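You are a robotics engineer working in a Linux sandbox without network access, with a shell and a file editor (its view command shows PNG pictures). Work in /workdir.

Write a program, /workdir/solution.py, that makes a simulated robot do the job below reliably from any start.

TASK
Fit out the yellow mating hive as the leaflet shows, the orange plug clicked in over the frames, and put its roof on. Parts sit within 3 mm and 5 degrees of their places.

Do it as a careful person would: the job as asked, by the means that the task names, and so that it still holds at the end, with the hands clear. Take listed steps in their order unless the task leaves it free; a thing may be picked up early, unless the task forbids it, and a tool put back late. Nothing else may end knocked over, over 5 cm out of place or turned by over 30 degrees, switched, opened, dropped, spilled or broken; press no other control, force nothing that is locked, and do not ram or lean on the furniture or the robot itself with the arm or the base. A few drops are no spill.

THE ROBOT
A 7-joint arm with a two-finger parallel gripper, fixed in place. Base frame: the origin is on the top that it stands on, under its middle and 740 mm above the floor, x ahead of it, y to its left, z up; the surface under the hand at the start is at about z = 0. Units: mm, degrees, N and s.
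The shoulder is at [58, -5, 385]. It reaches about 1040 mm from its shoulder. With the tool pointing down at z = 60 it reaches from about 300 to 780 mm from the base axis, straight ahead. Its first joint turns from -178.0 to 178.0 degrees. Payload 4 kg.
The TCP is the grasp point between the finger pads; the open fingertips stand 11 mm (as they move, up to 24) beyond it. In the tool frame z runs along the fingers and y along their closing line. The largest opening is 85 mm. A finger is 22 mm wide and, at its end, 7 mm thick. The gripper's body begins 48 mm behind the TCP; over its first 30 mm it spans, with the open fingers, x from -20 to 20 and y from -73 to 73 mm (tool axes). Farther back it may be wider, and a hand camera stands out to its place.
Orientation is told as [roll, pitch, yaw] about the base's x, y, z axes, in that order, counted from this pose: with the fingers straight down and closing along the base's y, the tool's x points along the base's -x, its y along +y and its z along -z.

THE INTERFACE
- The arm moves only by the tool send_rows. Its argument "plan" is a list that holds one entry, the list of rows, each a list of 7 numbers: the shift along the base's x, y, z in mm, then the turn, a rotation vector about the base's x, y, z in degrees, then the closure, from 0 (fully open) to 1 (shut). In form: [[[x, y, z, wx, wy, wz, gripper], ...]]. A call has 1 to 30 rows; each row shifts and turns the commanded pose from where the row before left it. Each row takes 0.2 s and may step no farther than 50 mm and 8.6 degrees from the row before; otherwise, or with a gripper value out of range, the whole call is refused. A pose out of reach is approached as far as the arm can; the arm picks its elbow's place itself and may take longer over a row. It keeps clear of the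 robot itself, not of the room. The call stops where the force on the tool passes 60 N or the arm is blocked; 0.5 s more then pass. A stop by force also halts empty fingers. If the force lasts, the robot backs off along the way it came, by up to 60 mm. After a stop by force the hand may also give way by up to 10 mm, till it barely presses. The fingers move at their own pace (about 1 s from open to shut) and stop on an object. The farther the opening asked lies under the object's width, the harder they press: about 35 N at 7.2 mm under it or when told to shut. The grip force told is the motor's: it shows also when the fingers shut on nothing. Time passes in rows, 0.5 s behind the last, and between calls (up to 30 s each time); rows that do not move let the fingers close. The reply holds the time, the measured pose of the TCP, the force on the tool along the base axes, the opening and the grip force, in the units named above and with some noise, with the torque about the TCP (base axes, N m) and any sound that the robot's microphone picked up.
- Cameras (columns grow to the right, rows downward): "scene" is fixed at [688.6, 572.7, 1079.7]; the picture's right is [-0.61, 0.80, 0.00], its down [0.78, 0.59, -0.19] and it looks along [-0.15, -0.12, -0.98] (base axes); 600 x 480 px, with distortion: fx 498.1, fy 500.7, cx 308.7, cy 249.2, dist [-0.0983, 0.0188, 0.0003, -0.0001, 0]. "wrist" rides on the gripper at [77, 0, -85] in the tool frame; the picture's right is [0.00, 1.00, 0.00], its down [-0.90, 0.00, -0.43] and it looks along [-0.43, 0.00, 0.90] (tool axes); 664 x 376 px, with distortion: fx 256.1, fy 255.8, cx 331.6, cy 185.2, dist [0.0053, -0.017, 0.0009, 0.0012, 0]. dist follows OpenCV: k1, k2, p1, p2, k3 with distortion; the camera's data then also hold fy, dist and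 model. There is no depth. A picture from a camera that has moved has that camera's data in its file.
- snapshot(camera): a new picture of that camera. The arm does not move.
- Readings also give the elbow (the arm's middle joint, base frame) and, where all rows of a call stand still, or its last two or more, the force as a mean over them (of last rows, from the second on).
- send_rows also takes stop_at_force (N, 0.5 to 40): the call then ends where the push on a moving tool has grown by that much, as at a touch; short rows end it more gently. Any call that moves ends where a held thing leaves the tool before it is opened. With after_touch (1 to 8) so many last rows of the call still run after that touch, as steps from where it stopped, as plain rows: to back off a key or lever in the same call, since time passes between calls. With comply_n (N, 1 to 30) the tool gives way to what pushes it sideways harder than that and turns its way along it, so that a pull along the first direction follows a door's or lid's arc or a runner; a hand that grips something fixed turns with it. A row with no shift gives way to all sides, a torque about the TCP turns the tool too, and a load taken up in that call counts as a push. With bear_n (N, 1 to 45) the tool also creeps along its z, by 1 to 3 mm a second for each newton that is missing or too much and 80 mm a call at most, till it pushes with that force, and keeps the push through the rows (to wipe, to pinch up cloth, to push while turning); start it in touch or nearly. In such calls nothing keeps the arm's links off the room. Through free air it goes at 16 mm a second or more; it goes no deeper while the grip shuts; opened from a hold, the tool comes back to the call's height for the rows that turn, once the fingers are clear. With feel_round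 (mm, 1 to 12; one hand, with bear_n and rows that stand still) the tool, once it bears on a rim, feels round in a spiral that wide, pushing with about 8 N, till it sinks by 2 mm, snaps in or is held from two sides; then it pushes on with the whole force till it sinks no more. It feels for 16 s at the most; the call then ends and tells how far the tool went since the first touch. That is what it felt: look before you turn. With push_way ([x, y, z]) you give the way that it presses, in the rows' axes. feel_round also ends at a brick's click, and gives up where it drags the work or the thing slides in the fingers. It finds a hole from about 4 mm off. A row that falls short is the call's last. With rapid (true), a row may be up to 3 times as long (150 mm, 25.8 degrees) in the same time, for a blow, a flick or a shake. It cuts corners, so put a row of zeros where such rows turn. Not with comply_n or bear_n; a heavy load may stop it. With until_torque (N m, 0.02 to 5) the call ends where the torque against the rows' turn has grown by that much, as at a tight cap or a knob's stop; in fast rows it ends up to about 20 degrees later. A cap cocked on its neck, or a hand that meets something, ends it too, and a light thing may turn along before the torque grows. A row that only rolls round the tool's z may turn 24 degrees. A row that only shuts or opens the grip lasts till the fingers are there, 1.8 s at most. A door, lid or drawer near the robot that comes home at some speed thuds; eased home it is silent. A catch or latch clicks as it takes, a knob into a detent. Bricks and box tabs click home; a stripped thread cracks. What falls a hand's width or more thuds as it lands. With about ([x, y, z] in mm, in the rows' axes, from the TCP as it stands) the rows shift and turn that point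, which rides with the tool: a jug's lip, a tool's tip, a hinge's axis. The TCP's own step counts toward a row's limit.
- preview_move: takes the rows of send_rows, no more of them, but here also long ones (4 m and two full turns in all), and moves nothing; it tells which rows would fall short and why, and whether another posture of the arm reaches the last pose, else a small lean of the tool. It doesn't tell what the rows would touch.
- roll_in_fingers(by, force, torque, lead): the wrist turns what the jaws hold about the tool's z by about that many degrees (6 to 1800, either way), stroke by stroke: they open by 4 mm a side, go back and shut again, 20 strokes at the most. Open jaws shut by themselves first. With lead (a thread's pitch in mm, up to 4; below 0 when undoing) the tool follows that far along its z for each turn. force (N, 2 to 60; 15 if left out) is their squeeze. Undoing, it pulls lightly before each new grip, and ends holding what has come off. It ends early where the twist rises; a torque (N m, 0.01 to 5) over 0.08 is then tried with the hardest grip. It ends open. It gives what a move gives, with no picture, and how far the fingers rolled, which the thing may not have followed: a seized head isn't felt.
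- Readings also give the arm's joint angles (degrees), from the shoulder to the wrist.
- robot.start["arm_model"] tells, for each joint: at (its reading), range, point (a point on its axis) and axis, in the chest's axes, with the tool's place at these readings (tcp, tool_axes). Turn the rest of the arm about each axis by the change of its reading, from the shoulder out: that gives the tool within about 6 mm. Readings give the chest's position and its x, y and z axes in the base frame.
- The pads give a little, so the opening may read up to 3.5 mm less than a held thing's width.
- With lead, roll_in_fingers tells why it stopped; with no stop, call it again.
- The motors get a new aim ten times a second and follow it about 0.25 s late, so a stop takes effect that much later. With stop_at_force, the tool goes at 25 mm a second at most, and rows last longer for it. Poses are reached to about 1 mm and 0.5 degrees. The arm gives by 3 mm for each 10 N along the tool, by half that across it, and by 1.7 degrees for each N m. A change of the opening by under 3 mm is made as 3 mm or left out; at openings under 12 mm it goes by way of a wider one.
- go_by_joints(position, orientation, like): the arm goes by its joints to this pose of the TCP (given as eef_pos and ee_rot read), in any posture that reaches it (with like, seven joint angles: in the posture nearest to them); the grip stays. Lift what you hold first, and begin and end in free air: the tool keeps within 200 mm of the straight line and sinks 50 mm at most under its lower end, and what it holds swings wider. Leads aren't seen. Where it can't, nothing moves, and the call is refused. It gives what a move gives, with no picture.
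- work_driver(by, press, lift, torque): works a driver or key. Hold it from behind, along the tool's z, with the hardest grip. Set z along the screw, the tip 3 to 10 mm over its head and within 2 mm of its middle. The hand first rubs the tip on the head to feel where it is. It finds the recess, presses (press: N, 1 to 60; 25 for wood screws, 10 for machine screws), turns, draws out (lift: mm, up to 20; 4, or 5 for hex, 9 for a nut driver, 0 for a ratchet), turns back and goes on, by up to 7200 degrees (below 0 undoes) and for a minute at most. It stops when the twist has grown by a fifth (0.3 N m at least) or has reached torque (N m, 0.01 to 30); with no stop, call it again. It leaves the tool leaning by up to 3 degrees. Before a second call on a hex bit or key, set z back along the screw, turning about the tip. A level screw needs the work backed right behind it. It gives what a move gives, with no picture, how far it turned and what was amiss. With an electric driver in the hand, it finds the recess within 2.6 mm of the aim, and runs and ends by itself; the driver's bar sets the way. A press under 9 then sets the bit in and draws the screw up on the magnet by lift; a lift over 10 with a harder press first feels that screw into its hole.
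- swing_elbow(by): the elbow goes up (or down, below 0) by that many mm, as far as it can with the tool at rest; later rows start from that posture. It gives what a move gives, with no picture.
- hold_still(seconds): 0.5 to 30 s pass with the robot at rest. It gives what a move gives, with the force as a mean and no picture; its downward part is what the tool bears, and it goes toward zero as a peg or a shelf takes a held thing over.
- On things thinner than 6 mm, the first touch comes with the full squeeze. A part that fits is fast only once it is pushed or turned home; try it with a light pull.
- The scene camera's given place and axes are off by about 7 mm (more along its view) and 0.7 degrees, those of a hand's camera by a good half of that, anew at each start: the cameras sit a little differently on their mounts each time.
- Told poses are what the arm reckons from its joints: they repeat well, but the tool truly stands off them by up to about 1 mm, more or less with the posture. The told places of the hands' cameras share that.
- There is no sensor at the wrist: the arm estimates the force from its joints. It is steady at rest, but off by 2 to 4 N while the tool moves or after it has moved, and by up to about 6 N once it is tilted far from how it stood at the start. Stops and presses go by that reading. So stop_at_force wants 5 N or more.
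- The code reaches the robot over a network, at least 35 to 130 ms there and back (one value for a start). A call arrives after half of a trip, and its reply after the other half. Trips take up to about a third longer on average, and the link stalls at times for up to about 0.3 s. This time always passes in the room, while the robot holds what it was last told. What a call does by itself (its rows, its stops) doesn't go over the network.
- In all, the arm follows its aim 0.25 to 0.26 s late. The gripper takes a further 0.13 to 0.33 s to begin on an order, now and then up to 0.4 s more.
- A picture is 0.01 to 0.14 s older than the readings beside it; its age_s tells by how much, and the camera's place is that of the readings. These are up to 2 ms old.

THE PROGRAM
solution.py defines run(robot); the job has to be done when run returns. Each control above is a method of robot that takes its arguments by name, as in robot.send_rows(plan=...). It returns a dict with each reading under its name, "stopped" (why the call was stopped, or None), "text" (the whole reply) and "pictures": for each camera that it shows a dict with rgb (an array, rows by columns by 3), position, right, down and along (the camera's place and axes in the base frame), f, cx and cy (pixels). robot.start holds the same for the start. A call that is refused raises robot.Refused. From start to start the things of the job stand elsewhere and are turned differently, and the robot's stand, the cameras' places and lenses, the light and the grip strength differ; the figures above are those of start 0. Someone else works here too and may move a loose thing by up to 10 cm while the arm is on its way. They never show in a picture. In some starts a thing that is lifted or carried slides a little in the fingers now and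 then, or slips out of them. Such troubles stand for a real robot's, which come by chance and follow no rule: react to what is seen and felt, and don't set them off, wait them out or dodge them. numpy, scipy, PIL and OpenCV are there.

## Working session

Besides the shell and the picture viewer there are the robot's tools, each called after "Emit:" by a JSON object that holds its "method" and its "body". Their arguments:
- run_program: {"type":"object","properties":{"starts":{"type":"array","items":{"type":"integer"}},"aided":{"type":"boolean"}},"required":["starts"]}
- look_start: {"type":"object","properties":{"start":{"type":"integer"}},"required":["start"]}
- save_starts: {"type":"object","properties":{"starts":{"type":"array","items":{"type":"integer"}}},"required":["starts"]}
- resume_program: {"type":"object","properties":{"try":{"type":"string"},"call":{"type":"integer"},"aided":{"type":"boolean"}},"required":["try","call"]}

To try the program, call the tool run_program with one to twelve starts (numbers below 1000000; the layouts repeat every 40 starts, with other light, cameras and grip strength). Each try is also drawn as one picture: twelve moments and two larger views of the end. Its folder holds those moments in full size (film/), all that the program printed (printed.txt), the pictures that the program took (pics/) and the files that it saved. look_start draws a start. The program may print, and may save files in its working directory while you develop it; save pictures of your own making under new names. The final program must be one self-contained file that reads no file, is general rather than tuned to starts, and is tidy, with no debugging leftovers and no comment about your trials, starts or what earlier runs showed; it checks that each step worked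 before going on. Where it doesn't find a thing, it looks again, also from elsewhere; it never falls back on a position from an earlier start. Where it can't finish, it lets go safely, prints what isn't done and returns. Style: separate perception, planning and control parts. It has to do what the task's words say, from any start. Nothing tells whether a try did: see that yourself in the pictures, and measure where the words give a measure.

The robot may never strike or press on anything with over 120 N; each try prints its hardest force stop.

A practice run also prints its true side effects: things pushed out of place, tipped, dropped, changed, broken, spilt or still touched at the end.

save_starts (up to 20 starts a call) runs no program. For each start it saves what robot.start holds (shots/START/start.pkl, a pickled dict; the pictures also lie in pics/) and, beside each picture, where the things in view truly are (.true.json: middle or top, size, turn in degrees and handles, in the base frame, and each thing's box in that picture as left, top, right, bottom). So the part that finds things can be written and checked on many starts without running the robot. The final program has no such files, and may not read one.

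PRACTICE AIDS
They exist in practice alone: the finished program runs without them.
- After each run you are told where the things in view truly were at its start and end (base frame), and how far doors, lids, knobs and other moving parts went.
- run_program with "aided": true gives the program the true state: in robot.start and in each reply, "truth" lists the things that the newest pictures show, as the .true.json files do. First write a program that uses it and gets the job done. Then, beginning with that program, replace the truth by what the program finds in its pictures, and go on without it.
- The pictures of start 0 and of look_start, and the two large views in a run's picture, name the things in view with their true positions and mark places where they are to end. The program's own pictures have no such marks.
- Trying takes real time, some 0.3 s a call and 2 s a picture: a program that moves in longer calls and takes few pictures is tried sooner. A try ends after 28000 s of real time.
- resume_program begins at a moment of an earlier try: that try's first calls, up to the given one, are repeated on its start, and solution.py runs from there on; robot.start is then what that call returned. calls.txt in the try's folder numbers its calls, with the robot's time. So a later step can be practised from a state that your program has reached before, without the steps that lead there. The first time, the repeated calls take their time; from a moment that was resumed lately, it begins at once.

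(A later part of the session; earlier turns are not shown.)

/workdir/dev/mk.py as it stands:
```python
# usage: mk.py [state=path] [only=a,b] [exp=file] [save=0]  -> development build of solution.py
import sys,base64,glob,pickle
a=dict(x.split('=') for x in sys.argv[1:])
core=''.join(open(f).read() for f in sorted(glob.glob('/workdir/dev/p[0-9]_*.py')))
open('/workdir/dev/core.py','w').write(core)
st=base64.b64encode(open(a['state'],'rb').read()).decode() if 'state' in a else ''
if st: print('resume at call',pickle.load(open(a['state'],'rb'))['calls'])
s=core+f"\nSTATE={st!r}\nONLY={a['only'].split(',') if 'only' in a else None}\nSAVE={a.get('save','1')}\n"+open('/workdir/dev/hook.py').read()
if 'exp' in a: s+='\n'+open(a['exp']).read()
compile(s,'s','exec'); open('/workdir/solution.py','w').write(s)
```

```bash
cd /workdir/dev; cat p5_planning.py
```

```text
# =============================================================================
# Planning: the arm's kinematics, clearances, routes and grips
# =============================================================================

class Kinematics:
    """The arm as a chain of turning joints, stored for the upright posture in which all joints read zero."""

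    def __init__(self, model, chest):
        self.low, self.high = np.array(model["range"], float).T
        self.points, self.axes = np.array(model["point"]) + chest, unit(np.array(model["axis"], float))
        self.tool = shift(*(np.array(model["tcp"]) + chest))
        self.tool[:3, :3] = Rotation.from_matrix(np.transpose(model["tool_axes"])).as_matrix()
        self.tool, self.points, self.axes = (a[0] for a in self.forward(-np.array([model["at"]])))
        self.shoulder = np.r_[self.points[0, :2], self.points[1, 2]]
        self.upper, self.fore, self.hand = np.diff([self.shoulder[2], self.points[3, 2], self.points[5, 2], self.tool[2, 3]])
        self.reach = self.upper + self.fore - 7

    def forward(self, postures):
        """Tool poses, and the points and axes of the joints, for an array of postures."""
        angle = np.radians(postures)[:, :, None, None]
        frame, points, axes = np.tile(np.eye(4), (len(postures), 1, 1)), [], []
        for i, (point, axis) in enumerate(zip(self.points, self.axes)):
            points.append(frame[:, :3, :3] @ point + frame[:, :3, 3])
            axes.append(frame[:, :3, :3] @ axis)
            cross = np.cross(np.eye(3), axis)
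            frame[:, :3, :3] = frame[:, :3, :3] @ (np.eye(3) + np.sin(angle[:, i]) * cross + (1 - np.cos(angle[:, i])) * cross @ cross)
            frame[:, :3, 3] = points[-1] - frame[:, :3, :3] @ point
        return frame @ self.tool, np.stack(points, 1), np.stack(axes, 1)

    def approach(self, postures, pose, rounds):
        """The postures after least joint motion towards a tool pose, and whether they got there."""
        for _ in range(rounds):
            tool, points, axes = self.forward(postures)
            jacobian = np.concatenate([np.cross(axes, tool[:, None, :3, 3] - points) / 300, axes], 2)
            twist = np.cross(tool[:, :3, :3], pose[:3, :3], axisa=1, axisb=0).sum(1) / 2
            error = np.hstack([(pose[:3, 3] - tool[:, :3, 3]) / 300, twist])[..., None]
            step = jacobian @ np.linalg.solve(jacobian.transpose(0, 2, 1) @ jacobian + 1e-4 * np.eye(6), error)
            postures = postures + np.degrees(step[..., 0])
        return postures, np.linalg.norm(error, axis=(1, 2)) < 0.01

    def wrist(self, pose):
        return pose[..., :3, 3] - self.hand * pose[..., :3, 2] - self.shoulder

    def slack(self, pose):
        """How far the wrist is inside the shell in which it works well."""
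        wrist = self.wrist(pose)
        span = np.linalg.norm(wrist, axis=-1)
        return np.min([self.reach - span, span - 260, np.linalg.norm(wrist[..., :2], axis=-1) - 150], 0)

    def postures(self, pose):
        """Postures with the elbow more or less up that reach a tool pose."""
        if self.slack(pose) < 0:
            return np.zeros((0, 7))
        wrist = self.wrist(pose)
        span, way = np.linalg.norm(wrist), unit(wrist)
        up, swing = unit(UP - way[2] * way), np.radians(np.arange(-60, 61, 15))[:, None]
        cosine = (self.upper ** 2 + span ** 2 - self.fore ** 2) / (2 * self.upper * span)
        upper = cosine * way + np.sqrt(1 - cosine ** 2) * (np.cos(swing) * up + np.sin(swing) * np.cross(way, up))
        fore = (wrist - self.upper * upper) / self.fore
        hinge = unit(np.cross(upper, fore))
        upper_axes, fore_axes = (np.stack([np.cross(hinge, link), hinge, link], 2) for link in (upper, fore))
        with warnings.catch_warnings():
            warnings.simplefilter("ignore")
            first = Rotation.from_matrix(upper_axes).as_euler("ZYZ", degrees=True) * (1, 1, -1)
            bend = fore_axes.transpose(0, 2, 1) @ pose[:3, :3] @ self.tool[:3, :3].T
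            last = Rotation.from_matrix(bend).as_euler("ZYZ", degrees=True) * (-1, 1, -1)
        elbow = np.degrees(np.arccos(np.sum(upper * fore, 1)))[:, None]
        postures = np.vstack([np.hstack([first, elbow, c]) for c in (last, last * (1, -1, 1) + (180, 0, 180))])
        postures, reached = self.approach(postures, pose, 4)
        postures = (postures + 180) % 360 - 180
        return postures[reached & (self.margin(postures) > 0)]

    def margin(self, postures):
        """Degrees to spare before a joint comes too near its limit."""
        return np.minimum(postures - self.low, self.high - postures).min(-1) - 5

    def follow(self, postures, poses):
        """How postures change along a path of tool poses, as (paths, sound); the arm moves its joints least."""
        paths, sound = [postures], np.ones(len(postures), bool)
        for pose in poses:
            postures, reached = self.approach(postures, pose, 3)
            allowed = np.minimum(self.margin(paths[0]) - 0.5, 0)
            sound &= reached & (self.margin(postures) > allowed) & (np.abs(postures - paths[-1]).max(1) < 25)
            paths.append(postures)
            if not sound.any():
                break
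        return np.stack(paths, 1), sound

    def strain(self, paths):
        """A cost for paths of postures that come near limits or swing the elbow far aside."""
        return (np.maximum(25 - self.margin(paths), 0) ** 2 / 150 + (paths[..., 2] / 60) ** 2).max(-1)

    def links(self, postures):
        """Points along the middle of the arm, from the upper arm to the hand."""
        tool, points, _ = self.forward(postures)
        knots = [(points[:, 1] + points[:, 3]) / 2, points[:, 3], points[:, 5], tool[:, :3, 3] - 190 * tool[:, :3, 2]]
        return np.vstack([a + (b - a) * part for a, b in zip(knots, knots[1:]) for part in np.linspace(0, 1, 7)])

    def bodies(self, posture):
        """The links as rods."""
        tool, points, _ = (a[0] for a in self.forward(np.array([posture])))
        knots, result = [points[1], points[3], points[5], tool[:3, 3] - 150 * tool[:3, 2]], []
        for a, b in zip(knots, knots[1:]):
            way = unit(b - a)
            pose = shift(*a) @ turn(*unit(np.cross(UP, way)) * np.degrees(np.arccos(way[2])))
            result.append((Shape(rods=[(0, 0, 52, -45, np.linalg.norm(b - a) + 20, ROBOT)]), pose))
        return result


def hand_clearance(tool, opening, bodies, enough=8.0):
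    """The clearance of the hand; the palm, which is known less well, needs 4 mm more than the fingers."""
    fingers = clearance(carry(tool, finger_shape(round(opening)).skin(4)), bodies, enough)
    if fingers < 0:
        return fingers
    return min(fingers, clearance(carry(tool, palm_shape(round(opening)).skin(12)), bodies, enough + 4) - 4)


class Router:
    """Finds ways for the hand, and for what it holds, among the things."""

    def __init__(self, kinematics, bodies, opening, load=None):
        self.arm, self.bodies = kinematics, bodies
        parts = [finger_shape(round(opening)).skin(12), palm_shape(round(opening)).skin(25)]
        self.points = np.vstack(parts + ([] if load is None else [carry(load[1], load[0].skin(15))]))

    def free(self, poses, enough=25.0):
        return min(clearance(carry(pose, self.points), self.bodies, enough) for pose in poses)

    def arm_room(self, path):
        """The clearance of the arm's links in these postures, beyond what they need."""
        return clearance(self.arm.links(path), [body for body in self.bodies if body[0] is not STAND], 70.0) - 62

    def aloft(self, pose, level):
        """The pose raised till hand and load are above a level, and drawn back within easy reach."""
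        lift = max(level - carry(pose, self.points)[:, 2].min(), 0)
        wrist = self.arm.wrist(raised(pose, lift))
        radius = np.hypot(*wrist[:2])
        limit = np.sqrt(max(min(self.arm.reach, np.linalg.norm(self.arm.wrist(pose)) + 25) ** 2 - wrist[2] ** 2, 9e4))
        return shift(*(wrist[:2] * (min(radius, limit) / radius - 1)), lift) @ pose

    def sweep(self, a, b, extra_turn):
        """Poses from a to b with the wrist circling the shoulder, and the hand turning about the vertical."""
        x, y, z, w = Rotation.from_matrix(b[:3, :3] @ a[:3, :3].T).as_quat()
        spin = (np.degrees(2 * np.arctan2(z, w)) + 180) % 360 - 180
        spin -= 360 * np.sign(spin) * extra_turn
        lean = rotvec(turn(z=-spin) @ b @ inverse(a))
        start, end = (np.array([np.hypot(*self.arm.wrist(pose)[:2]), heading(self.arm.wrist(pose)), pose[2, 3]]) for pose in (a, b))
        way = end - start
        angle = np.hypot(spin, np.linalg.norm(lean))
        count = int(max((np.hypot(way[0], way[2]) + 10 * abs(way[1]) + 3 * np.linalg.norm(lean)) / 42, angle / 7.5)) + 1
        poses = [a]
        for part in np.arange(1, count + 1) / count:
            radius, bearing, height = start + way * part
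            pose = turn(z=spin * part) @ turn(*lean * part) @ a
            pose[:3, 3] = self.arm.shoulder + carry(turn(z=bearing), (radius, 0, 0)) + self.arm.hand * pose[:3, 2]
            pose[2, 3] = height
            poses.append(pose)
        return through(poses, 47.0)

    def ways(self, start, end):
        """Free ways between two poses, the shortest first; each is a list of legs."""
        ends = [self.free([start]), self.free([end])]
        for level, extra_turn in itertools.product((0, 137, 175, 230, 310), (0, 1)):
            a, b = self.aloft(start, level), self.aloft(end, level)
            legs = [line(start, a), self.sweep(a, b, extra_turn), line(b, end)]
            if self.free(legs[1]) > (20 if apart(a, b)[0] > 100 else min(20, min(ends) - 2)) \
                    and all(self.free(leg) > min(15, room - 2) for leg, room in zip(legs[::2], ends)):
                yield legs

    def route(self, postures, start, end, onward=()):
        """The best (strain, legs, first posture) by which one of the postures gets to `end` and on from there."""
        options = []
        for legs in itertools.islice(self.ways(start, end), 6):
            poses = sum(legs, []) + through([end, *onward])
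            paths, sound = self.arm.follow(postures, poses)
            for path in sorted(paths[sound], key=self.arm.strain)[:3]:
                if self.arm_room(path) > min(self.arm_room(path[:1]) - 3, 0):
                    options.append((self.arm.strain(path) + len(poses) / 40, legs, path[0]))
                    break
            if options and options[-1][0] < 2.5:
                break
        return min(options, key=lambda option: option[0], default=None)

    def hub(self, pose):
        """A pose high over the bench, near the given one, at which the arm may change its posture."""
        pose = self.aloft(pose, 340)
        wrist = self.arm.wrist(pose)
        radius = np.hypot(*wrist[:2])
        return shift(*(wrist[:2] * (np.clip(radius, 330, 520) / radius - 1))) @ pose


class Grip:
    """A way to hold a thing: the tool's pose in the thing's frame, before and after the fingers close."""

    PAD = np.stack(np.meshgrid(np.arange(-10, 11, 2.0), [0.0], -np.arange(1, 36, 2.0)), -1).reshape(-1, 3)

    def __init__(self, shape, tip, width, twist):
        self.width, self.twist, self.tool = width, twist, tip @ shift(z=-fingertip(width))
        touching = np.ones(len(self.PAD), bool)
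        for side in (-1, 1):
            inner, outer = (carry(tip, self.PAD + (0, side * (width / 2 + offset), 0)) for offset in (-0.5, 1.0))
            touching &= (shape.distance(inner) < 0) & (shape.distance(outer) > 0)
        self.pinch = carry(tip, self.PAD[touching].mean(0) if touching.any() else np.zeros(3))
        self.cost = 7 / np.sqrt(touching.sum()) + abs(twist) / 8 if touching.sum() > 3 else np.inf
        self.before = turned_about(self.tool, self.pinch, z=twist)
        self.lever = shape.centre - self.pinch

    def poorness(self, *poses):
        """A cost for small pads and for the torque of the thing's weight about the closing line in these poses."""
        return self.cost + max(abs(np.cross(self.lever, pose[2, :3]) @ self.tool[:3, 1]) for pose in poses) / 15


@functools.lru_cache(None)
def grips_at(shape, handle):
    """All grips on a handle in which the hand touches the shape with its pads alone."""
    grips, aside = [], shift(z=1000)
    frame = shift(*handle.point) @ {"x": turn(z=90), "y": turn(), "z": turn(x=90)}[handle.closing] @ TOOL_DOWN
    for slide, tilt, side, bite in itertools.product(handle.slides, handle.tilts, (0, 180), (12, 8, 5, 2, -1, -4)):
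        tip = frame @ shift(x=slide) @ turn(y=tilt) @ turn(z=side) @ shift(z=bite)
        grip = Grip(shape, tip, handle.width, 0)
        if grip.cost < 4 and hand_clearance(aside @ grip.tool, grip.width + 4, [(shape, aside)], 2.0) > 1.2:
            grips += [Grip(shape, tip, handle.width, twist) if twist else grip for twist in handle.twists]
    return grips


def grips_of(shape, handles):
    return [grip for handle in handles for grip in grips_at(shape, handle)]


HOVER = 70.0
SLANTS = [carry(turn(z=yaw), (1, 0, 1)) for yaw in range(0, 360, 45)]

# A held thing is brought to `entry` mm over its place, and measured again `low` mm over it.
# `local` is the pose in the frame of the thing that takes it, if that is not the table.
Place = collections.namedtuple("Place", "pose entry low cost local", defaults=[30.0, 8.0, 0.0, None])
# The hand comes and goes with this opening along `way`, a vector that rises by 1.
Room = collections.namedtuple("Room", "cost opening way")
Plan = collections.namedtuple("Plan", "cost grip start place taking leaving onward")


class Planner:
    """Chooses how to take a thing so that it can be brought to one of several places."""

    def __init__(self, kinematics, kit):
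        self.arm, self.kit = kinematics, kit
        self.failures = []  # tool poses that have given trouble

    @staticmethod
    def lifts(thing, start, bodies):
        """The ways, as (cost, way), along which a thing can be lifted from where it is."""
        skin, own = carry(start, thing.shape.skin(6)), start[:3, 2] / max(start[2, 2], 0.1)
        ways = [(0.0, own)] * int(0.9 < start[2, 2] < 0.999) + [(0.0, UP)] + [(1.5, way) for way in SLANTS]
        enough = min(clearance(skin + UP, bodies, 1.0), 1.0) - 1.5
        free = [(cost, way) for cost, way in ways
                if all(clearance(skin + height * way, bodies, 1.0) > enough for height in (6, 15, 30, 50, HOVER))]
        return free or ways[:1]

    def room(self, tool, width, margins, bodies, own, ways=((0.0, UP),)):
        """The best room for the hand to come to a tool pose round the body `own`, or to leave it."""
        best, shut = Room(np.inf, None, UP), hand_clearance(tool, width, bodies)
        for margin in margins if shut >= 0.8 else ():
            opening = min(width + 2 * margin, 85)
            least = min(shut, hand_clearance(tool, opening, bodies))
            for cost, way in ways if least >= 0.8 else ():
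< truncated lines 266-276 >
...he room for picking a thing up; a twisted grip also needs room for the thing to turn."""
        for share in (0.5, 1.0) if grip.twist else ():
            turned = start @ turned_about(np.eye(4), grip.pinch, z=share * grip.twist)
            if clearance(carry(turned, thing.shape.skin(15)) + 4 * UP, bodies, 4.0) < 3:
                return Room(np.inf, None, UP)
        margins = (30, 20) if grip.twist else (9, 6, 4, 2.5)
        return self.room(start @ grip.before, grip.width, margins, bodies, (thing.shape, start), ways)

    def leaving(self, thing, place, grip, bodies):
        return self.room(place.pose @ grip.tool, grip.width, (6, 4, 2.5), bodies, (thing.shape, place.pose))

    def ease(self, tools, height):
        """A cost for how near the limits of reach a vertical stroke above each tool pose lies."""
        slack = np.minimum(self.arm.slack(tools), self.arm.slack(raised(tools, height)))
        cost = 6 / (np.abs(slack) + 6) + 0.8 * (1 + tools[..., 2, 2])
        return np.where((slack < 0) | (tools[..., 2, 2] > -0.3), np.inf, cost)

    def stroke(self, tool, top, router):
        """The postures in which the arm can go down to a tool pose, and up again."""
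        paths, sound = self.arm.follow(self.arm.postures(top), through([top, tool, top]))
        return np.array([path[0] for path in paths[sound] if router.arm_room(path) > 0]).reshape(-1, 7)

    def carrying(self, thing, grip, pick, way, place, bodies):
        """A cost for the arm's postures from the pick to the place, and the way if it needs no change of posture."""
        router = Router(self.arm, bodies, grip.width, (thing.shape, inverse(grip.tool)))
        put, hover = place.pose @ grip.tool, raised(pick, HOVER, way)
        postures = self.stroke(pick, hover, router)
        if not len(postures) or not len(self.stroke(put, raised(put, place.entry), router)):
            return np.inf, []
        route = router.route(postures, hover, raised(put, place.entry), [put])
        return (2.5, []) if route is None else (min(route[0] / 4, 2.0), sum(route[1], []) + [put])

    def plan(self, thing, start, places, grips):
        """The best plan to bring a thing from a pose to one of the places with one of the grips, or None."""
        bodies = self.kit.obstacles(thing)
        costs = np.array([self.ease(place.pose @ np.array([grip.tool for grip in grips]), place.entry) + place.cost
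                          for place in places])
        costs += self.ease(start @ np.array([grip.before for grip in grips]), HOVER)
        costs += [grip.poorness(start, places[0].pose) for grip in grips]
        ways, rooms, plans = self.lifts(thing, start, bodies), {}, []
        for index, number in zip(*np.unravel_index(np.argsort(costs, axis=None), costs.shape)):
            cost, grip, place = costs[index, number], grips[number], places[index]
            best = min((plan.cost for plan in plans), default=np.inf)
            if cost + 1.0 >= best or len(plans) > 12:
                break
            taking = rooms[number] = rooms.get(number) or self.taking(thing, start, grip, bodies, ways)
            if cost + taking.cost < best:
                leaving = self.leaving(thing, place, grip, bodies)
                cost += taking.cost + leaving.cost
                if cost < best:
                    strain, onward = self.carrying(thing, grip, start @ grip.before, taking.way, place, bodies)
                    if strain < np.inf:
                        plans.append(Plan(cost + strain, grip, start, place, taking, leaving, onward))
        return min(plans, key=lambda plan: plan.cost, default=None)

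    @staticmethod
    def spread(grips, pose, rate):
        """For each turn of the hand the best grip that `rate` finds usable, with its cost."""
        found = {}
        for grip in sorted(grips, key=lambda grip: grip.poorness(pose)):
            kind = tuple(np.round(grip.before[:3, :3], 2).flat)
            if kind not in found:
                cost = grip.cost + rate(grip)
                found.update({kind: (grip, cost)} if cost < np.inf else {})
        return [grip for grip, _ in found.values()], np.array([cost for _, cost in found.values()])

    def takers(self, thing, handles):
        """A spread of the grips with which a thing can be picked up, and their costs."""
        start, bodies, grips = thing.pose, self.kit.obstacles(thing), grips_of(thing.shape, handles)
        ways = self.lifts(thing, start, bodies)

        def rate(grip):
            cost = self.ease(start @ grip.before, HOVER)
            return cost + self.taking(thing, start, grip, bodies, ways).cost if cost < np.inf else cost
        return self.spread(grips, start, rate)

    def givers(self, thing, places, grips):
        """A spread of the grips with which a thing can be put in one of the places, and their costs."""
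        bodies = self.kit.obstacles(thing)

        def rate(grip):
            eases = [self.ease(place.pose @ grip.tool, place.entry) + place.cost for place in places]
            costs = (eases[i] + self.leaving(thing, places[i], grip, bodies).cost
                     for i in np.argsort(eases)[:5] if eases[i] < np.inf)
            return next((cost for cost in costs if cost < np.inf), np.inf)
        return self.spread([grip for grip in grips if not grip.twist], places[0].pose, rate)

    def lodgings(self, thing, start, rests, hands, gap):
        """Poses on the table, `gap` clear of all else, at which a grip of each of the hands is in easy reach."""
        centre, steps = thing.shape.centre, np.arange(-1000, 1001, 40)
        bodies, skin, margin = self.kit.obstacles(thing), thing.shape.skin(20), 0.5 * thing.shape.radius
        sites = [site for site in carry(start, centre)[:2] + np.array(list(itertools.product(steps, steps)))
                 if self.kit.inland(site) > margin + 10
                 and clearance(np.array([[*site, 5], [*site, 50]]), bodies, margin, table=False) >= margin]
        turns = [turn(z=yaw) @ shift(*-carry(rest, centre)[:2]) @ rest @ twin
                 for rest in rests for twin in thing.twins for yaw in range(0, 360, 20)]
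        poses = (np.array([shift(*site) for site in sites]).reshape(-1, 1, 4, 4) @ np.array(turns)).reshape(-1, 4, 4)
        costs = np.linalg.norm((poses - start)[:, :3] @ np.r_[centre, 1], axis=1) / 500
        costs += np.linalg.norm(rotvec(poses @ inverse(start)), axis=1) / 300
        for grips, cost in hands:
            eases = np.array([self.ease(poses @ grip.tool, HOVER) for grip in grips]) + cost[:, None]
            costs += np.minimum(np.sort(eases, axis=0)[:3], eases.min(0) + 3).mean(0)
        tried = []
        for pose in poses[np.argsort(costs)[:np.isfinite(costs).sum()]]:
            if clearance(carry(pose, skin), bodies, gap, table=False) >= gap \
                    and not any(within(pose, other, 50, 30) for other in tried):
                tried.append(pose)
                yield pose

    def stage(self, thing, places, givers, takers):
        """A plan that lays a thing down on the table where one of the givers can take it to a place, or None."""
        plans = []
        for pose in itertools.islice(self.lodgings(thing, thing.pose, thing.rests, [takers, givers], 20), 150):
            second = self.plan(thing, pose, places, givers[0])
            first = second and self.plan(thing, thing.pose, [Place(pose)], takers[0])
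            if first:
                plans.append(first._replace(cost=first.cost + second.cost))
            if len(plans) >= 5:
                break
        return min(plans, key=lambda plan: plan.cost, default=None)

    def choose(self, fitting, handles):
        """A plan that takes a part to its seat, or else by one of the handles to the table, or None."""
        thing = fitting.thing
        places, grips = self.seats(fitting)
        plan = self.plan(thing, thing.pose, places, grips)
        if plan is None:
            givers, takers = self.givers(thing, places, grips), self.takers(thing, handles)
            plan = self.stage(thing, places, givers, takers) if givers[0] and takers[0] else None
        return plan

    @staticmethod
    def seats(fitting):
        """The places at which a part may be let go, and the grips in which the camera sees it go in."""
        places = [place._replace(pose=fitting.base.pose @ place.pose, local=place.pose) for place in fitting.places]
        return places, [grip for grip in grips_of(fitting.thing.shape, fitting.thing.handles)
                        if fitting.sight((grip.tool @ WRIST_MOUNT)[:3, 3])]

    def clear_away(self, thing):
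        """A plan that lays a thing down in the open, or else sets it down there as it is, or None."""
        start, takers = thing.pose, self.takers(thing, thing.handles + thing.spares)
        attitude = raised(start, -carry(start, thing.shape.skin(6))[:, 2].min())
        for rests, gap in itertools.product((thing.rests, [attitude]), (70, 45, 25)) if takers[0] else ():
            for pose in itertools.islice(self.lodgings(thing, start, rests, [takers], gap), 25):
                plan = not within(pose, start, 60, 40) and self.plan(thing, start, [Place(pose)], takers[0])
                if plan:
                    return plan
        return None

    def rake(self, thing, pose):
        """Tool poses between which the shut fingertips, bearing on a thing, draw it towards the open; or None."""
        bodies, skin, options = self.kit.obstacles(thing), carry(thing.pose, thing.shape.skin(8)) + 3 * UP, []
        floor = skin * (1, 1, 0) + 20 * UP
        for bearing in range(0, 360, 15):
            way = carry(turn(z=bearing), (1, 0, 0))
            for length in range(10, 161, 10):
                end = thing.centre + length * way
                if clearance(skin + length * way, bodies, 1.0) < 0.5 \
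                        or self.kit.inland(end) < min(self.kit.inland(thing.centre) + 0.2 * length, 40):
                    break
                if length >= 40:
                    options.append((length / 8 - clearance(floor + length * way, bodies, 70.0, False), length * way))
        for _, stroke in sorted(options, key=lambda option: option[0])[:12]:
            for lead in (20, 0, 35):
                above = thing.centre + lead * unit(stroke) + 200 * UP
                depth = thing.shape.cast(carry(inverse(thing.pose), above), -thing.pose[None, 2, :3])[0][0]
                for tool in self.pokes(above - depth * UP, pose, bodies)[:8] if depth < np.inf else ():
                    path = through([raised(tool, HOVER), tool, shift(*stroke) @ tool, shift(*stroke + HOVER * UP) @ tool], 15)
                    if all(hand_clearance(raised(step, 5), 0, bodies) > 3 and self.arm.slack(step) > 0 for step in path):
                        return tool, shift(*stroke) @ tool
        return None

    def drag(self, thing, goal):
        """A plan that slides a thing over the table to a pose, or None."""
        bodies, skin, plans = self.kit.obstacles(thing), thing.shape.skin(12), []
        gaps = [clearance(carry(pose, skin), bodies, 10.0, table=False) for pose in between(thing.pose, goal, 4)]
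        if min(gaps) < 6 or self.kit.inland(goal[:2, 3]) < 60:
            return None
        for grip in grips_of(thing.shape, thing.handles):
            pick, put = thing.pose @ grip.tool, goal @ grip.tool
            cost = self.ease(pick, HOVER) + self.ease(put, HOVER) + grip.cost + np.linalg.norm(grip.lever) / 100
            if cost < min((plan.cost for plan in plans), default=np.inf) and hand_clearance(put, 20, bodies) > 5:
                others = [body for body in self.kit.obstacles() if body[0] is not thing.shape]
                room = self.room(pick, grip.width, (5,), others, (thing.shape, thing.pose))
                plans.append(Plan(cost + room.cost, grip, thing.pose, Place(goal), room, room, [put]))
        return min((plan for plan in plans if plan.cost < np.inf), key=lambda plan: plan.cost, default=None)

    def shunt(self, fitting, home):
        """A plan that slides the hive to a pose near `home` in which a part can be fitted, or None."""
        hive, start, goals, options = self.kit.hive, self.kit.hive.pose, [], []
        seat = inverse(start) @ fitting.base.pose @ fitting.seat
        for distance, bearing, yaw in itertools.product((20, 38), range(0, 360, 45), (0, -12, 12, -23, 23)):
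            goal = shift(*carry(turn(z=bearing), (distance, 0, 0))) @ turned_about(home, carry(home, HIVE.centre), z=yaw)
            far = np.linalg.norm(((goal @ seat)[:3, 3] - self.arm.shoulder)[:2])
            goals.append((apart(goal, start) @ np.array([0.01, 0.02]) + max(far - 600, 0) / 25, goal))
        for cost, goal in sorted(goals, key=lambda option: option[0]):
            drag = self.drag(hive, goal)
            hive.pose = goal
            plan = drag and self.choose(fitting, fitting.thing.handles)
            hive.pose = start
            if plan:
                options.append(drag._replace(cost=cost + plan.cost))
            if len(options) >= 5:
                break
        return min(options, key=lambda plan: plan.cost, default=None)

    def vantages(self, target, distance, pose, earlier=()):
        """Tool poses from which the wrist camera sees a point anew; those near the given pose come first."""
        bodies, options, gaze = self.kit.obstacles(self.kit.hand), [], unit(np.array([-0.25, 0, 1]))
        for yaw, tilt in itertools.product(range(0, 360, 20), (-15, 0, 15, 30, 45)):
            tool = turn(z=yaw) @ turn(y=tilt) @ TOOL_DOWN
            sight = tool[:3, :3] @ gaze
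            tool[:3, 3] = target - distance * sight - tool[:3, :3] @ WRIST_MOUNT[:3, 3]
            if self.arm.slack(tool) > 5:
                beam = target - np.linspace(0.3, 1, 20)[:, None] * distance * sight
                cost = apart(tool, pose)[1] / 150 + 3 * (1 + sight[2]) + 20 / self.arm.slack(tool)
                cost += sum(2 * (apart(tool, other)[1] < 55) + 2 * (other[:3, :3] @ gaze @ sight > 0.92)
                            for other in earlier)
                options.append((cost + 2 * (clearance(beam, bodies, 25.0) < 20), tool))
        options.sort(key=lambda option: option[0])
        return [tool for _, tool in options if hand_clearance(tool, 85, bodies, 30.0) >= 25]

    def pokes(self, point, pose, bodies):
        """Tool poses in which the shut fingertips bear on a point from above; the easiest come first."""
        options = []
        for yaw, tilt in itertools.product(range(0, 360, 20), range(-40, 41, 10)):
            edge = shift(-11 * np.sign(tilt), 0, -fingertip(0))
            tool = shift(*point) @ turn(z=yaw) @ TOOL_DOWN @ turn(y=-tilt) @ edge
            cost = self.ease(tool, 40) + abs(tilt) / 20 + apart(tool, pose)[1] / 200
            if cost < np.inf and hand_clearance(raised(tool, 5), 0, bodies) > 3:
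                options.append((cost, tool))
        return [tool for _, tool in sorted(options, key=lambda option: option[0])]
```

```bash
cd /workdir/dev; cat p1_geometry.py p2_models.py
```

```text
import collections
import functools
import itertools
import re
import warnings

import cv2
import numpy as np
from scipy.ndimage import gaussian_filter
from scipy.optimize import least_squares
from scipy.spatial.distance import cdist
from scipy.spatial.transform import Rotation

# =============================================================================
# Geometry: poses are 4 x 4 matrices, lengths are mm, angles are degrees
# =============================================================================

UP = np.array([0.0, 0.0, 1.0])


def shift(x=0.0, y=0.0, z=0.0):
    pose = np.eye(4)
    pose[:3, 3] = x, y, z
    return pose


def turn(x=0.0, y=0.0, z=0.0):
    """The turn by a rotation vector."""
    pose = np.eye(4)
    pose[:3, :3] = Rotation.from_rotvec([x, y, z], degrees=True).as_matrix()
    return pose


def inverse(pose):
    result = np.eye(4)
    result[:3, :3] = pose[:3, :3].T
    result[:3, 3] = -pose[:3, :3].T @ pose[:3, 3]
    return result


def carry(pose, points):
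    return np.asarray(points, float) @ pose[:3, :3].T + pose[:3, 3]


def rotvec(matrix):
    return Rotation.from_matrix(matrix[..., :3, :3]).as_rotvec(degrees=True)


def unit(vectors):
    return vectors / np.maximum(np.linalg.norm(vectors, axis=-1, keepdims=True), 1e-9)


def heading(vector):
    return np.degrees(np.arctan2(vector[1], vector[0]))


def apart(a, b):
    """Distance and angle between two poses."""
    return np.linalg.norm(a[:3, 3] - b[:3, 3]), np.linalg.norm(rotvec(inverse(a) @ b))


def within(a, b, distance, angle):
    return bool(np.less(apart(a, b), (distance, angle)).all())


def raised(pose, height, way=UP):
    return shift(*height * way) @ pose


def upright(pose):
    """The pose stood on the table."""
    return shift(*pose[:2, 3]) @ turn(z=heading(pose[:2, 0]))


def turned_about(pose, point, **rotation):
    """The pose turned about a point, in the outer axes."""
    return shift(*point) @ turn(**rotation) @ shift(*-np.asarray(point)) @ pose


def nudged(pose, step):
    """The pose shifted by step[:3] and turned by step[3:] about its own origin, in the outer axes."""
    result = turn(*step[3:]) @ pose
    result[:3, 3] = pose[:3, 3] + step[:3]
    return result


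def difference(pose, origin):
    """The step that nudges origin to pose."""
    return np.r_[pose[:3, 3] - origin[:3, 3], rotvec(pose[:3, :3] @ origin[:3, :3].T)]


def between(a, b, count):
    """Evenly spaced poses after a, up to b."""
    step = difference(b, a)
    return [nudged(a, step * (i + 1) / count) for i in range(count)]


def line(a, b, stride=40.0):
    """Poses on the straight way from a to b, no farther apart than a row may go."""
    distance, angle = apart(a, b)
    return between(a, b, int(max(distance / stride, angle / (stride / 5.5))) + 1)


def through(poses, stride=40.0):
    return [pose for a, b in zip(poses, poses[1:]) for pose in line(a, b, stride)]


TOOL_DOWN = turn(y=180)


def pose_of_reading(reading):
    pose = shift(*reading["eef_pos"])
    pose[:3, :3] = Rotation.from_euler("xyz", reading["ee_rot"], degrees=True).as_matrix()
    return pose @ TOOL_DOWN


def angles_of_pose(pose):
    with warnings.catch_warnings():
        warnings.simplefilter("ignore")
        return Rotation.from_matrix((pose @ TOOL_DOWN)[:3, :3]).as_euler("xyz", degrees=True)


# =============================================================================
# Models: the parts of the kit and the robot's hand, as boxes and round rods
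# =============================================================================

MATERIALS = ["yellow", "pine", "liner", "brown", "comb", "white", "red", "blue", "orange", "wax",
             "ply", "tin", "green", "hole", "paper", "mesh", "robot"]
YELLOW, PINE, LINER, BROWN, COMB, WHITE, RED, BLUE, ORANGE, WAX, PLY, TIN, GREEN, HOLE, PAPER, MESH, ROBOT = range(17)
BACKGROUND = -1
CORNERS = np.array(list(itertools.product((0, 1), repeat=3)))
BOX_EDGES = [(a, b) for a in range(8) for b in range(a) if np.abs(CORNERS[a] - CORNERS[b]).sum() == 1]


class Shape:
    """Boxes are (x0, x1, y0, y1, z0, z1, material); rods, along z, are (x, y, radius, z0, z1, material)."""

    def __init__(self, boxes=(), rods=()):
        self.boxes, self.rods = list(boxes), list(rods)
        bounds = self.boxes + [(x - r, x + r, y - r, y + r, z0, z1, m) for x, y, r, z0, z1, m in self.rods]
        bounds = np.array(bounds, float)
        self.low = np.minimum(bounds[:, 0:6:2], bounds[:, 1:6:2])
        self.high = np.maximum(bounds[:, 0:6:2], bounds[:, 1:6:2])
        self.material = bounds[:, 6].astype(int)
        self.centre = (self.low.min(0) + self.high.max(0)) / 2
        self.half = self.high.max(0) - self.centre
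        self.radius = np.linalg.norm(self.half)
        count = len(self.boxes)
        corners = np.where(CORNERS, self.high[:count, None], self.low[:count, None])
        self.edges = corners[:, BOX_EDGES].reshape(-1, 2, 3)
        self.skins = {}

    def cast(self, origin, rays):
        """Distance, material and face number of what each unit ray meets first."""
        count, rows = len(self.boxes), np.arange(len(rays))
        slope = 1 / np.where(np.abs(rays) < 1e-9, 1e-9, rays)
        low, high = self.low - origin, self.high - origin
        enter = np.full((len(rays), len(low)), -np.inf)
        leave, side = -enter, np.zeros(enter.shape, int)
        for axis in range(3):
            a, b = low[:, axis] * slope[:, axis, None], high[:, axis] * slope[:, axis, None]
            near, leave = np.minimum(a, b), np.minimum(leave, np.maximum(a, b))
            side[near > enter] = axis
            enter = np.maximum(enter, near)
        for i, (x, y, radius, *_) in enumerate(self.rods, count):
            offset = origin[:2] - (x, y)
            a, b = np.sum(rays[:, :2] ** 2, 1) + 1e-12, rays[:, :2] @ offset
            square = b * b - a * (offset @ offset - radius ** 2)
            root = np.sqrt(np.maximum(square, 0))
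            side[(-b - root) / a > enter[:, i] - 1e-6, i] = 0
            enter[:, i] = np.where(square > 0, np.maximum(enter[:, i], (-b - root) / a), np.inf)
            leave[:, i] = np.minimum(leave[:, i], (-b + root) / a)
        enter[(enter > leave) | (enter < 0)] = np.inf
        first = enter.argmin(1)
        axis = side[rows, first]
        level = np.where(rays[rows, axis] > 0, self.low[first, axis], self.high[first, axis])
        return enter[rows, first], self.material[first], np.round(level * 4).astype(int) * 3 + axis

    def distance(self, points):
        """Distance of each point from the shape, below 0 inside it."""
        gap = np.maximum(self.low - points[:, None], points[:, None] - self.high)
        for i, (x, y, radius, *_) in enumerate(self.rods, len(self.boxes)):
            gap[:, i, 0], gap[:, i, 1] = np.hypot(points[:, 0] - x, points[:, 1] - y) - radius, -radius
        return (np.linalg.norm(np.maximum(gap, 0), axis=2) + np.minimum(gap.max(2), 0)).min(1)

    def skin(self, spacing):
        """Points spread over the surface."""
        if spacing not in self.skins:
            points = []
            for low, high in zip(self.low[:len(self.boxes)], self.high):
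                axes = [np.linspace(a, b, int(np.ceil((b - a) / spacing)) + 1) for a, b in zip(low, high)]
                points.append(np.stack(np.meshgrid(*axes), -1).reshape(-1, 3))
            for x, y, radius, z0, z1, _ in self.rods:
                angle = np.linspace(0, 2 * np.pi, max(12, int(6.3 * radius / spacing)), endpoint=False)
                for z in np.linspace(z0, z1, int(np.ceil((z1 - z0) / spacing)) + 1):
                    points.append(np.c_[x + radius * np.cos(angle), y + radius * np.sin(angle), 0 * angle + z])
            points = np.unique(np.vstack(points).round(2), axis=0)
            self.skins[spacing] = points[self.distance(points) > -0.1]
        return self.skins[spacing]

    def boxes_at(self, pose):
        """The boxes at a pose whose axes lie nearly along the outer ones."""
        square = shift(*pose[:3, 3])
        square[:3, :3] = np.round(pose[:3, :3])
        corners = np.stack([carry(square, self.low), carry(square, self.high)], -1).reshape(-1, 6)
        return [(*corner, box[6]) for corner, box in zip(corners, self.boxes)]


def clearance(points, bodies, enough, table=True):
    """The least distance from the points to the bodies and the table, counted up to `enough`."""
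    least = min(points[:, 2].min(), enough) if table else enough
    low, high = points.min(0), points.max(0)
    for shape, pose in bodies:
        centre = carry(pose, shape.centre)
        if np.linalg.norm(centre - np.clip(centre, low, high)) < shape.radius + least:
            local = carry(inverse(pose), points)
            local = local[np.all(np.abs(local - shape.centre) < shape.half + max(least, 0), axis=1)]
            if len(local):
                least = min(least, shape.distance(local).min())
    return least


def both_sides(axis, *box):
    """A box and its mirror image across the plane normal to an axis."""
    twin = list(box)
    twin[2 * axis:2 * axis + 2] = -box[2 * axis + 1], -box[2 * axis]
    return [box, tuple(twin)]


# The hive stands on z = 0. Its frames hang at the -x end and its entrance is in the -y wall.
FLOOR, NOTCH, LEDGE, RIM, GUIDE_TOP = 12.0, 96.3, 106.8, 114.0, 52.0
FRAME_X, EXCLUDER_X, FEEDER_X, GATE_X, HOLE_X = (-85.5, -51.7, -17.9, 15.9), 41.8, 78.0, -51.8, -68.5


def hive_shape():
    boxes = [(-121, 121, -74, 74, 0, FLOOR, LINER), (GATE_X - 40, GATE_X + 40, -104, -74, 0, FLOOR, LINER)]
    boxes += both_sides(1, -121, 121, 69, 74, FLOOR, RIM, YELLOW)
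    boxes += both_sides(0, 116.4, 121, -69, 69, FLOOR, RIM, YELLOW)
    boxes += both_sides(0, 105, 116.4, -69, 69, FLOOR, LEDGE, LINER)
    boxes += both_sides(1, -105, 105, 58, 69, FLOOR, NOTCH, LINER)
    cuts = [-105] + [x + s * 8 for x in FRAME_X for s in (-1, 1)] + [EXCLUDER_X - 5, EXCLUDER_X + 5, 105]
    for x0, x1 in zip(cuts[::2], cuts[1::2]):
        boxes += both_sides(1, x0, x1, 58, 69, NOTCH, LEDGE, LINER)
    boxes += both_sides(1, 47, 51, 50, 58, FLOOR, NOTCH, LINER)
    for s in (-1, 1):
        boxes += [(GATE_X + s * 26.5, GATE_X + s * 34.5, -78.5, -74, FLOOR, GUIDE_TOP, LINER),
                  (GATE_X + s * 20, GATE_X + s * 34.5, -82.5, -78.5, FLOOR, GUIDE_TOP, LINER)]
    return Shape(boxes)


HIVE = hive_shape()

# Frames and the excluder have their origin in the middle of the top bar's upper face.
FRAME = Shape([(-7, 7, -67, 67, -10, 0, PINE), (-5, 5, -54, 54, -86, -80, PINE), (-2, 2, -48, 48, -80, -10, COMB)]
              + both_sides(1, -5, 5, 48, 54, -80, -10, PINE))
EXCLUDER = Shape([(-4, 4, -67, 67, -10, 0, WHITE), (-2, 2, -57, 57, -94.5, -88, WHITE)]
                 + both_sides(1, -2, 2, 50, 57, -88, -10, WHITE) + [(-1, 1, -50, 50, -88, -10, MESH)])

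# The rack's origin is between its second and third slot.
RACK_FRAMES = [shift(x, 0, 94) for x in (-60, -20, 20, 60)]
RACK_EXCLUDER = shift(98, 0, 102.5)
RACK = Shape([(-80, 152, -50, 50, 0, 8, BROWN)]
             + [(x + s * gap, x + s * (gap + 4.5), -30, 30, 8, 30, BROWN) for s in (-1, 1)
                for x, gap in ((-60, 6), (-20, 6), (20, 6), (60, 6), (98, 3), (133, 2.5))])

# The gate's origin is at the foot of its back; its lug points to -y.
GATE = Shape([(-25, 25, -3, 0, 7, 80, RED), (-13, 13, -19, -3, 62, 80, RED)]
             + both_sides(0, 15.5, 25, -3, 0, 0, 7, RED) + both_sides(0, 3.5, 8.5, -3, 0, 0, 7, RED))
FEEDER = Shape([(-22, 22, -53, 53, 0, 3, BLUE), (-22, 22, -6, 6, 76, 90, BLUE)]
               + both_sides(0, 22, 25, -56, 56, 0, 90, BLUE) + both_sides(1, -22, 22, 53, 56, 0, 90, BLUE))

# The plug's origin is under its head.
PLUG = Shape(rods=[(0, 0, 13.8, 0.1, 15.8, ORANGE), (0, 0, 9.3, -5.8, 0.1, ORANGE),
                   (0, 0, 5.3, -16, -5.8, WAX), (0, 0, 3.9, -19, -16, WAX)])
REST = Shape(rods=[(0, 0, 23, 0, 24, BROWN), (0, 0, 10.5, 23, 24.05, HOLE)])
BOARD = Shape([(-114, 114, -67, 67, 0, 6, PLY), (-6, 6, -37.7, 37.7, 6, 24, BROWN)],
              [(HOLE_X, 0, 10.3, 5, 6.05, HOLE)])
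ROOF = Shape([(-130.1, 130.1, -83.1, 83.1, 38.5, 40, TIN), (-44.8, 44.8, -8.9, 8.9, 40, 62, BROWN)]
             + both_sides(0, 124, 130, -83, 83, 0, 38.5, GREEN) + both_sides(1, -124, 124, 77, 83, 0, 38.5, GREEN))

# The leaflet leans back from its foot.
LEAFLET = Shape([(-210, 210, 0, 3, 10, 307, PAPER), (-200, 200, 1, 3, 0, 10, ROBOT)])
LEAFLET_LEAN = turn(x=-31.3)

# The robot's own foot, plate, column and pole, in the base frame, and the wall behind the bench.
STAND = Shape([(-93, 123, -143, 215, 62, 103, ROBOT)], [(0, 0, 115, 0, 62, ROBOT), (60, 0, 50, 103, 430, ROBOT)])
POLE = Shape(rods=[(-60, 165, 30, 103, 1200, ROBOT)])
WALL = Shape([(100, 1500, -300, -110, 0, 1500, ROBOT)])


def fingertip(width):
    """How far the fingertips stand beyond the TCP at this opening."""
    return np.sqrt(57.5 ** 2 - (width / 2 - 5.7) ** 2) - 33.0


@functools.lru_cache(None)
def finger_shape(width):
    y, z = width / 2, fingertip(width)
    boxes = []
    for box in ((-11, 11, y, y + 7.8, z - 10, z), (-11, 11, y, y + 9.5, z - 20, z - 10),
                (-11, 11, y, y + 12, z - 30, z - 20), (-12, 12, y, y + 16, z - 38, z - 30),
                (-14, 14, y, y + 31, z - 58, z - 38), (-19.5, 19.5, y - 2, y + 14, z - 58, z - 39)):
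        boxes += both_sides(1, *box, ROBOT)
    return Shape(boxes)


@functools.lru_cache(None)
def knuckle_shape(width):
    span, z = max(width / 2 + 31, 48), fingertip(width) - 58
    return Shape([(-20, 20, -span, span, -62, z, ROBOT), (-20, 20, -max(span, 64), max(span, 64), -100, -62, ROBOT)])


@functools.lru_cache(None)
def palm_shape(width):
    fittings = [(36, 70, -6, 6, -128, -94, ROBOT), (64, 101, -15, 15, -121, -80, ROBOT),
                (-64, -36, -18, 18, -128, -82, ROBOT), (38, 80, -47, 47, -172, -138, ROBOT)]
    return Shape(knuckle_shape(width).boxes + fittings, [(0, 0, 39, -140, -78, ROBOT), (0, 0, 47, -200, -140, ROBOT)])


# A place to pinch across a thing's "x", "y" or "z". The hand may slide sideways, tilt about the closing line,
# and come twisted about the thing's z, so that the closing fingers turn the thing.
Handle = collections.namedtuple("Handle", "point closing width slides tilts twists",
                                defaults=[(0,), range(-70, 71, 5), (0,)])
ALL_ROUND = range(0, 360, 15)


class Thing:
    """A rigid body whose pose is known in the base frame, or relative to the thing that carries it.

    `marks` are the materials by which it is spotted, `rests` the ways in which it can lie on the table,
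    `period` is the turn about its z that leaves it the same, and `handles` tell where it is best pinched.
    The `spares` are handles by which it can be got out of an awkward place.
    """

    def __init__(self, name, shape, marks=(), rests=(np.eye(4),), period=360, handles=(), spares=()):
        self.name, self.shape, self.marks, self.period = name, shape, marks, period
        self.handles, self.spares = tuple(handles), tuple(spares)
        self.rests = [shift(z=-carry(rest, shape.skin(6))[:, 2].min()) @ rest for rest in rests]
        self.twins = [np.eye(4)] + [turn(z=180)] * (period == 180)
        self.carrier, self.local = None, None
        self.sure = False  # whether a close picture has shown it where it is
        self.last = None  # where it was before it was lost
        self.astray = False  # whether it has ever been lost
        self.hints = []  # poses near which it may have come to lie

    @property
    def known(self):
        return self.local is not None and (self.carrier is None or self.carrier.known)

    @property
    def pose(self):
        return self.local if self.carrier is None else self.carrier.pose @ self.local

    @pose.setter
    def pose(self, pose):
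        self.local, self.last = pose if self.carrier is None else inverse(self.carrier.pose) @ pose, None

    @property
    def centre(self):
        return carry(self.pose, self.shape.centre)

    def ride(self, carrier):
        pose = self.pose
        self.carrier = carrier
        self.pose = pose

    def rides(self, other):
        return self.carrier is not None and (self.carrier is other or self.carrier.rides(other))

    def lose(self):
        self.hints, self.astray = self.hints[-3:] + [self.pose], True
        self.last, self.carrier, self.local, self.sure = self.pose, None, None, False

    def doubt(self):
        """Note that the thing is not where it was thought to be; one that was not on the table may be anywhere."""
        self.sure = False
        if self.known and (self.carrier is not None or self.levelled(self.pose) is None):
            self.lose()

    def offset(self, a, b):
        """Distance of the middle and angle between two poses of the thing, up to its symmetry."""
        distance = np.linalg.norm(carry(a, self.shape.centre) - carry(b, self.shape.centre))
        if self.period == 0:
            return distance, np.degrees(np.arccos(min(a[:3, 2] @ b[:3, 2], 1)))
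        return distance, min(apart(a @ twin, b)[1] for twin in self.twins)

    def levelled(self, pose):
        """The nearest pose in which the thing rests on the table, or None if this one is far from any."""
        middle = carry(pose, self.shape.centre)
        for rest, twin in itertools.product(self.rests, self.twins):
            up, height = (rest @ twin)[2, :3], carry(rest, self.shape.centre)[2]
            if self.period == 0:
                up = np.r_[unit(pose[2, :2]) * np.hypot(*up[:2]), up[2]]
            tilt = np.degrees(np.cross(pose[:3, :3] @ up, UP))
            if up @ pose[2, :3] > 0.998 and abs(middle[2] - height) < 3:
                return nudged(pose @ shift(*self.shape.centre), np.r_[0, 0, height - middle[2], tilt]) @ shift(
                    *-self.shape.centre)
        return None
```

```bash
cd /workdir/dev; export OMP_NUM_THREADS=1; python mk.py; python -c "import core"; df -h /workdir | tail -1
```

```text
/dev/vda        252G  3.0G   79G   4% /
```

Emit:
{"method": "run_program", "body": {"starts": [17,31], "aided": true}}

```text
start 17: the program ran to its end; ended at 1201 s after 771 calls; force stops 0; side effects: none; picture: runs/019_start17/film.png
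truly, at the start (base frame, mm): yellow mating hive middle [740.0, -43.0, 57.0], turned 167.0 degrees; little comb frame middle [572.0, 127.0, 51.0], turned 136.0 degrees; little comb frame middle [543.0, 154.0, 51.0], turned 136.0 degrees; little comb frame middle [514.0, 182.0, 51.0], turned 136.0 degrees; little comb frame middle [485.0, 209.0, 51.0], turned 136.0 degrees; white queen excluder middle [458.0, 236.0, 55.0], turned 136.0 degrees; red entrance gate middle [385.0, 91.0, 3.0], turned 88.0 degrees; blue bee feeder middle [472.0, -126.0, 45.0], turned -32.0 degrees; plywood crown board middle [792.0, -410.0, 12.0], turned 139.0 degrees; tin hive roof middle [952.0, -287.0, 31.0], turned 137.0 degrees; orange cell plug middle [277.0, -182.0, 14.0], turned -129.0 degrees; slotted frame holder middle [502.0, 193.0, 15.0], turned 136.0 degrees
truly, at the end (base frame, mm): yellow mating hive middle [699.0, -45.0, 57.0], turned -171.0 degrees; red entrance gate middle [740.0, 33.0, 52.0], turned -171.0 degrees; tin hive roof middle [701.0, -59.0, 133.0], turned -171.0 degrees; wooden plug rest middle [371.0, -25.0, 12.0], turned 135.0 degrees; slotted frame holder middle [502.0, 193.0, 15.0], turned 136.0 degrees
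[ 17   37s]  > shunt gate
[120  210s]  > shunt gate
[158  281s] TROUBLE the gate could not be gripped
[161  283s]  > hunt gate
[605  935s] TROUBLE there is no free way
[771 1201s] END cpu 249 shots 125

start 31: the program ran to its end; ended at 818 s after 544 calls; force stops 0; side effects: none; picture: runs/019_start31/film.png
truly, at the start (base frame, mm): yellow mating hive middle [500.0, -383.0, 57.0], turned 96.0 degrees; little comb frame middle [552.0, -176.0, 51.0], turned 96.0 degrees; little comb frame middle [548.0, -136.0, 51.0], turned 96.0 degrees; little comb frame middle [543.0, -96.0, 51.0], turned 96.0 degrees; little comb frame middle [539.0, -56.0, 51.0], turned 96.0 degrees; white queen excluder middle [535.0, -19.0, 55.0], turned 96.0 degrees; red entrance gate middle [551.0, -228.0, 3.0], turned -87.0 degrees; blue bee feeder middle [272.0, -407.0, 45.0], turned -130.0 degrees; plywood crown board middle [287.0, -807.0, 12.0], turned 38.0 degrees; tin hive roof middle [539.0, -716.0, 31.0], turned 92.0 degrees; orange cell plug middle [429.0, -56.0, 14.0], turned 42.0 degrees; hive leaflet middle [65.0, -413.0, 133.0], turned 92.0 degrees; wooden plug rest middle [295.0, -130.0, 12.0], turned 90.0 degrees
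truly, at the end (base frame, mm): yellow mating hive middle [502.0, -421.0, 57.0], turned 96.0 degrees; red entrance gate middle [577.0, -464.0, 52.0], turned 96.0 degrees; tin hive roof middle [489.0, -422.0, 133.0], turned 96.0 degrees; slotted frame holder middle [541.0, -80.0, 15.0], turned 96.0 degrees
[ 17   31s]  > shunt gate
[ 31   76s] TROUBLE it slipped out of the fingers
[ 34   78s]  > shunt gate
[ 63  134s]  > shunt gate
[191  337s] TROUBLE it slipped out of the fingers
[194  339s]  > hunt excluder
[544  818s] END cpu 175 shots 93
```

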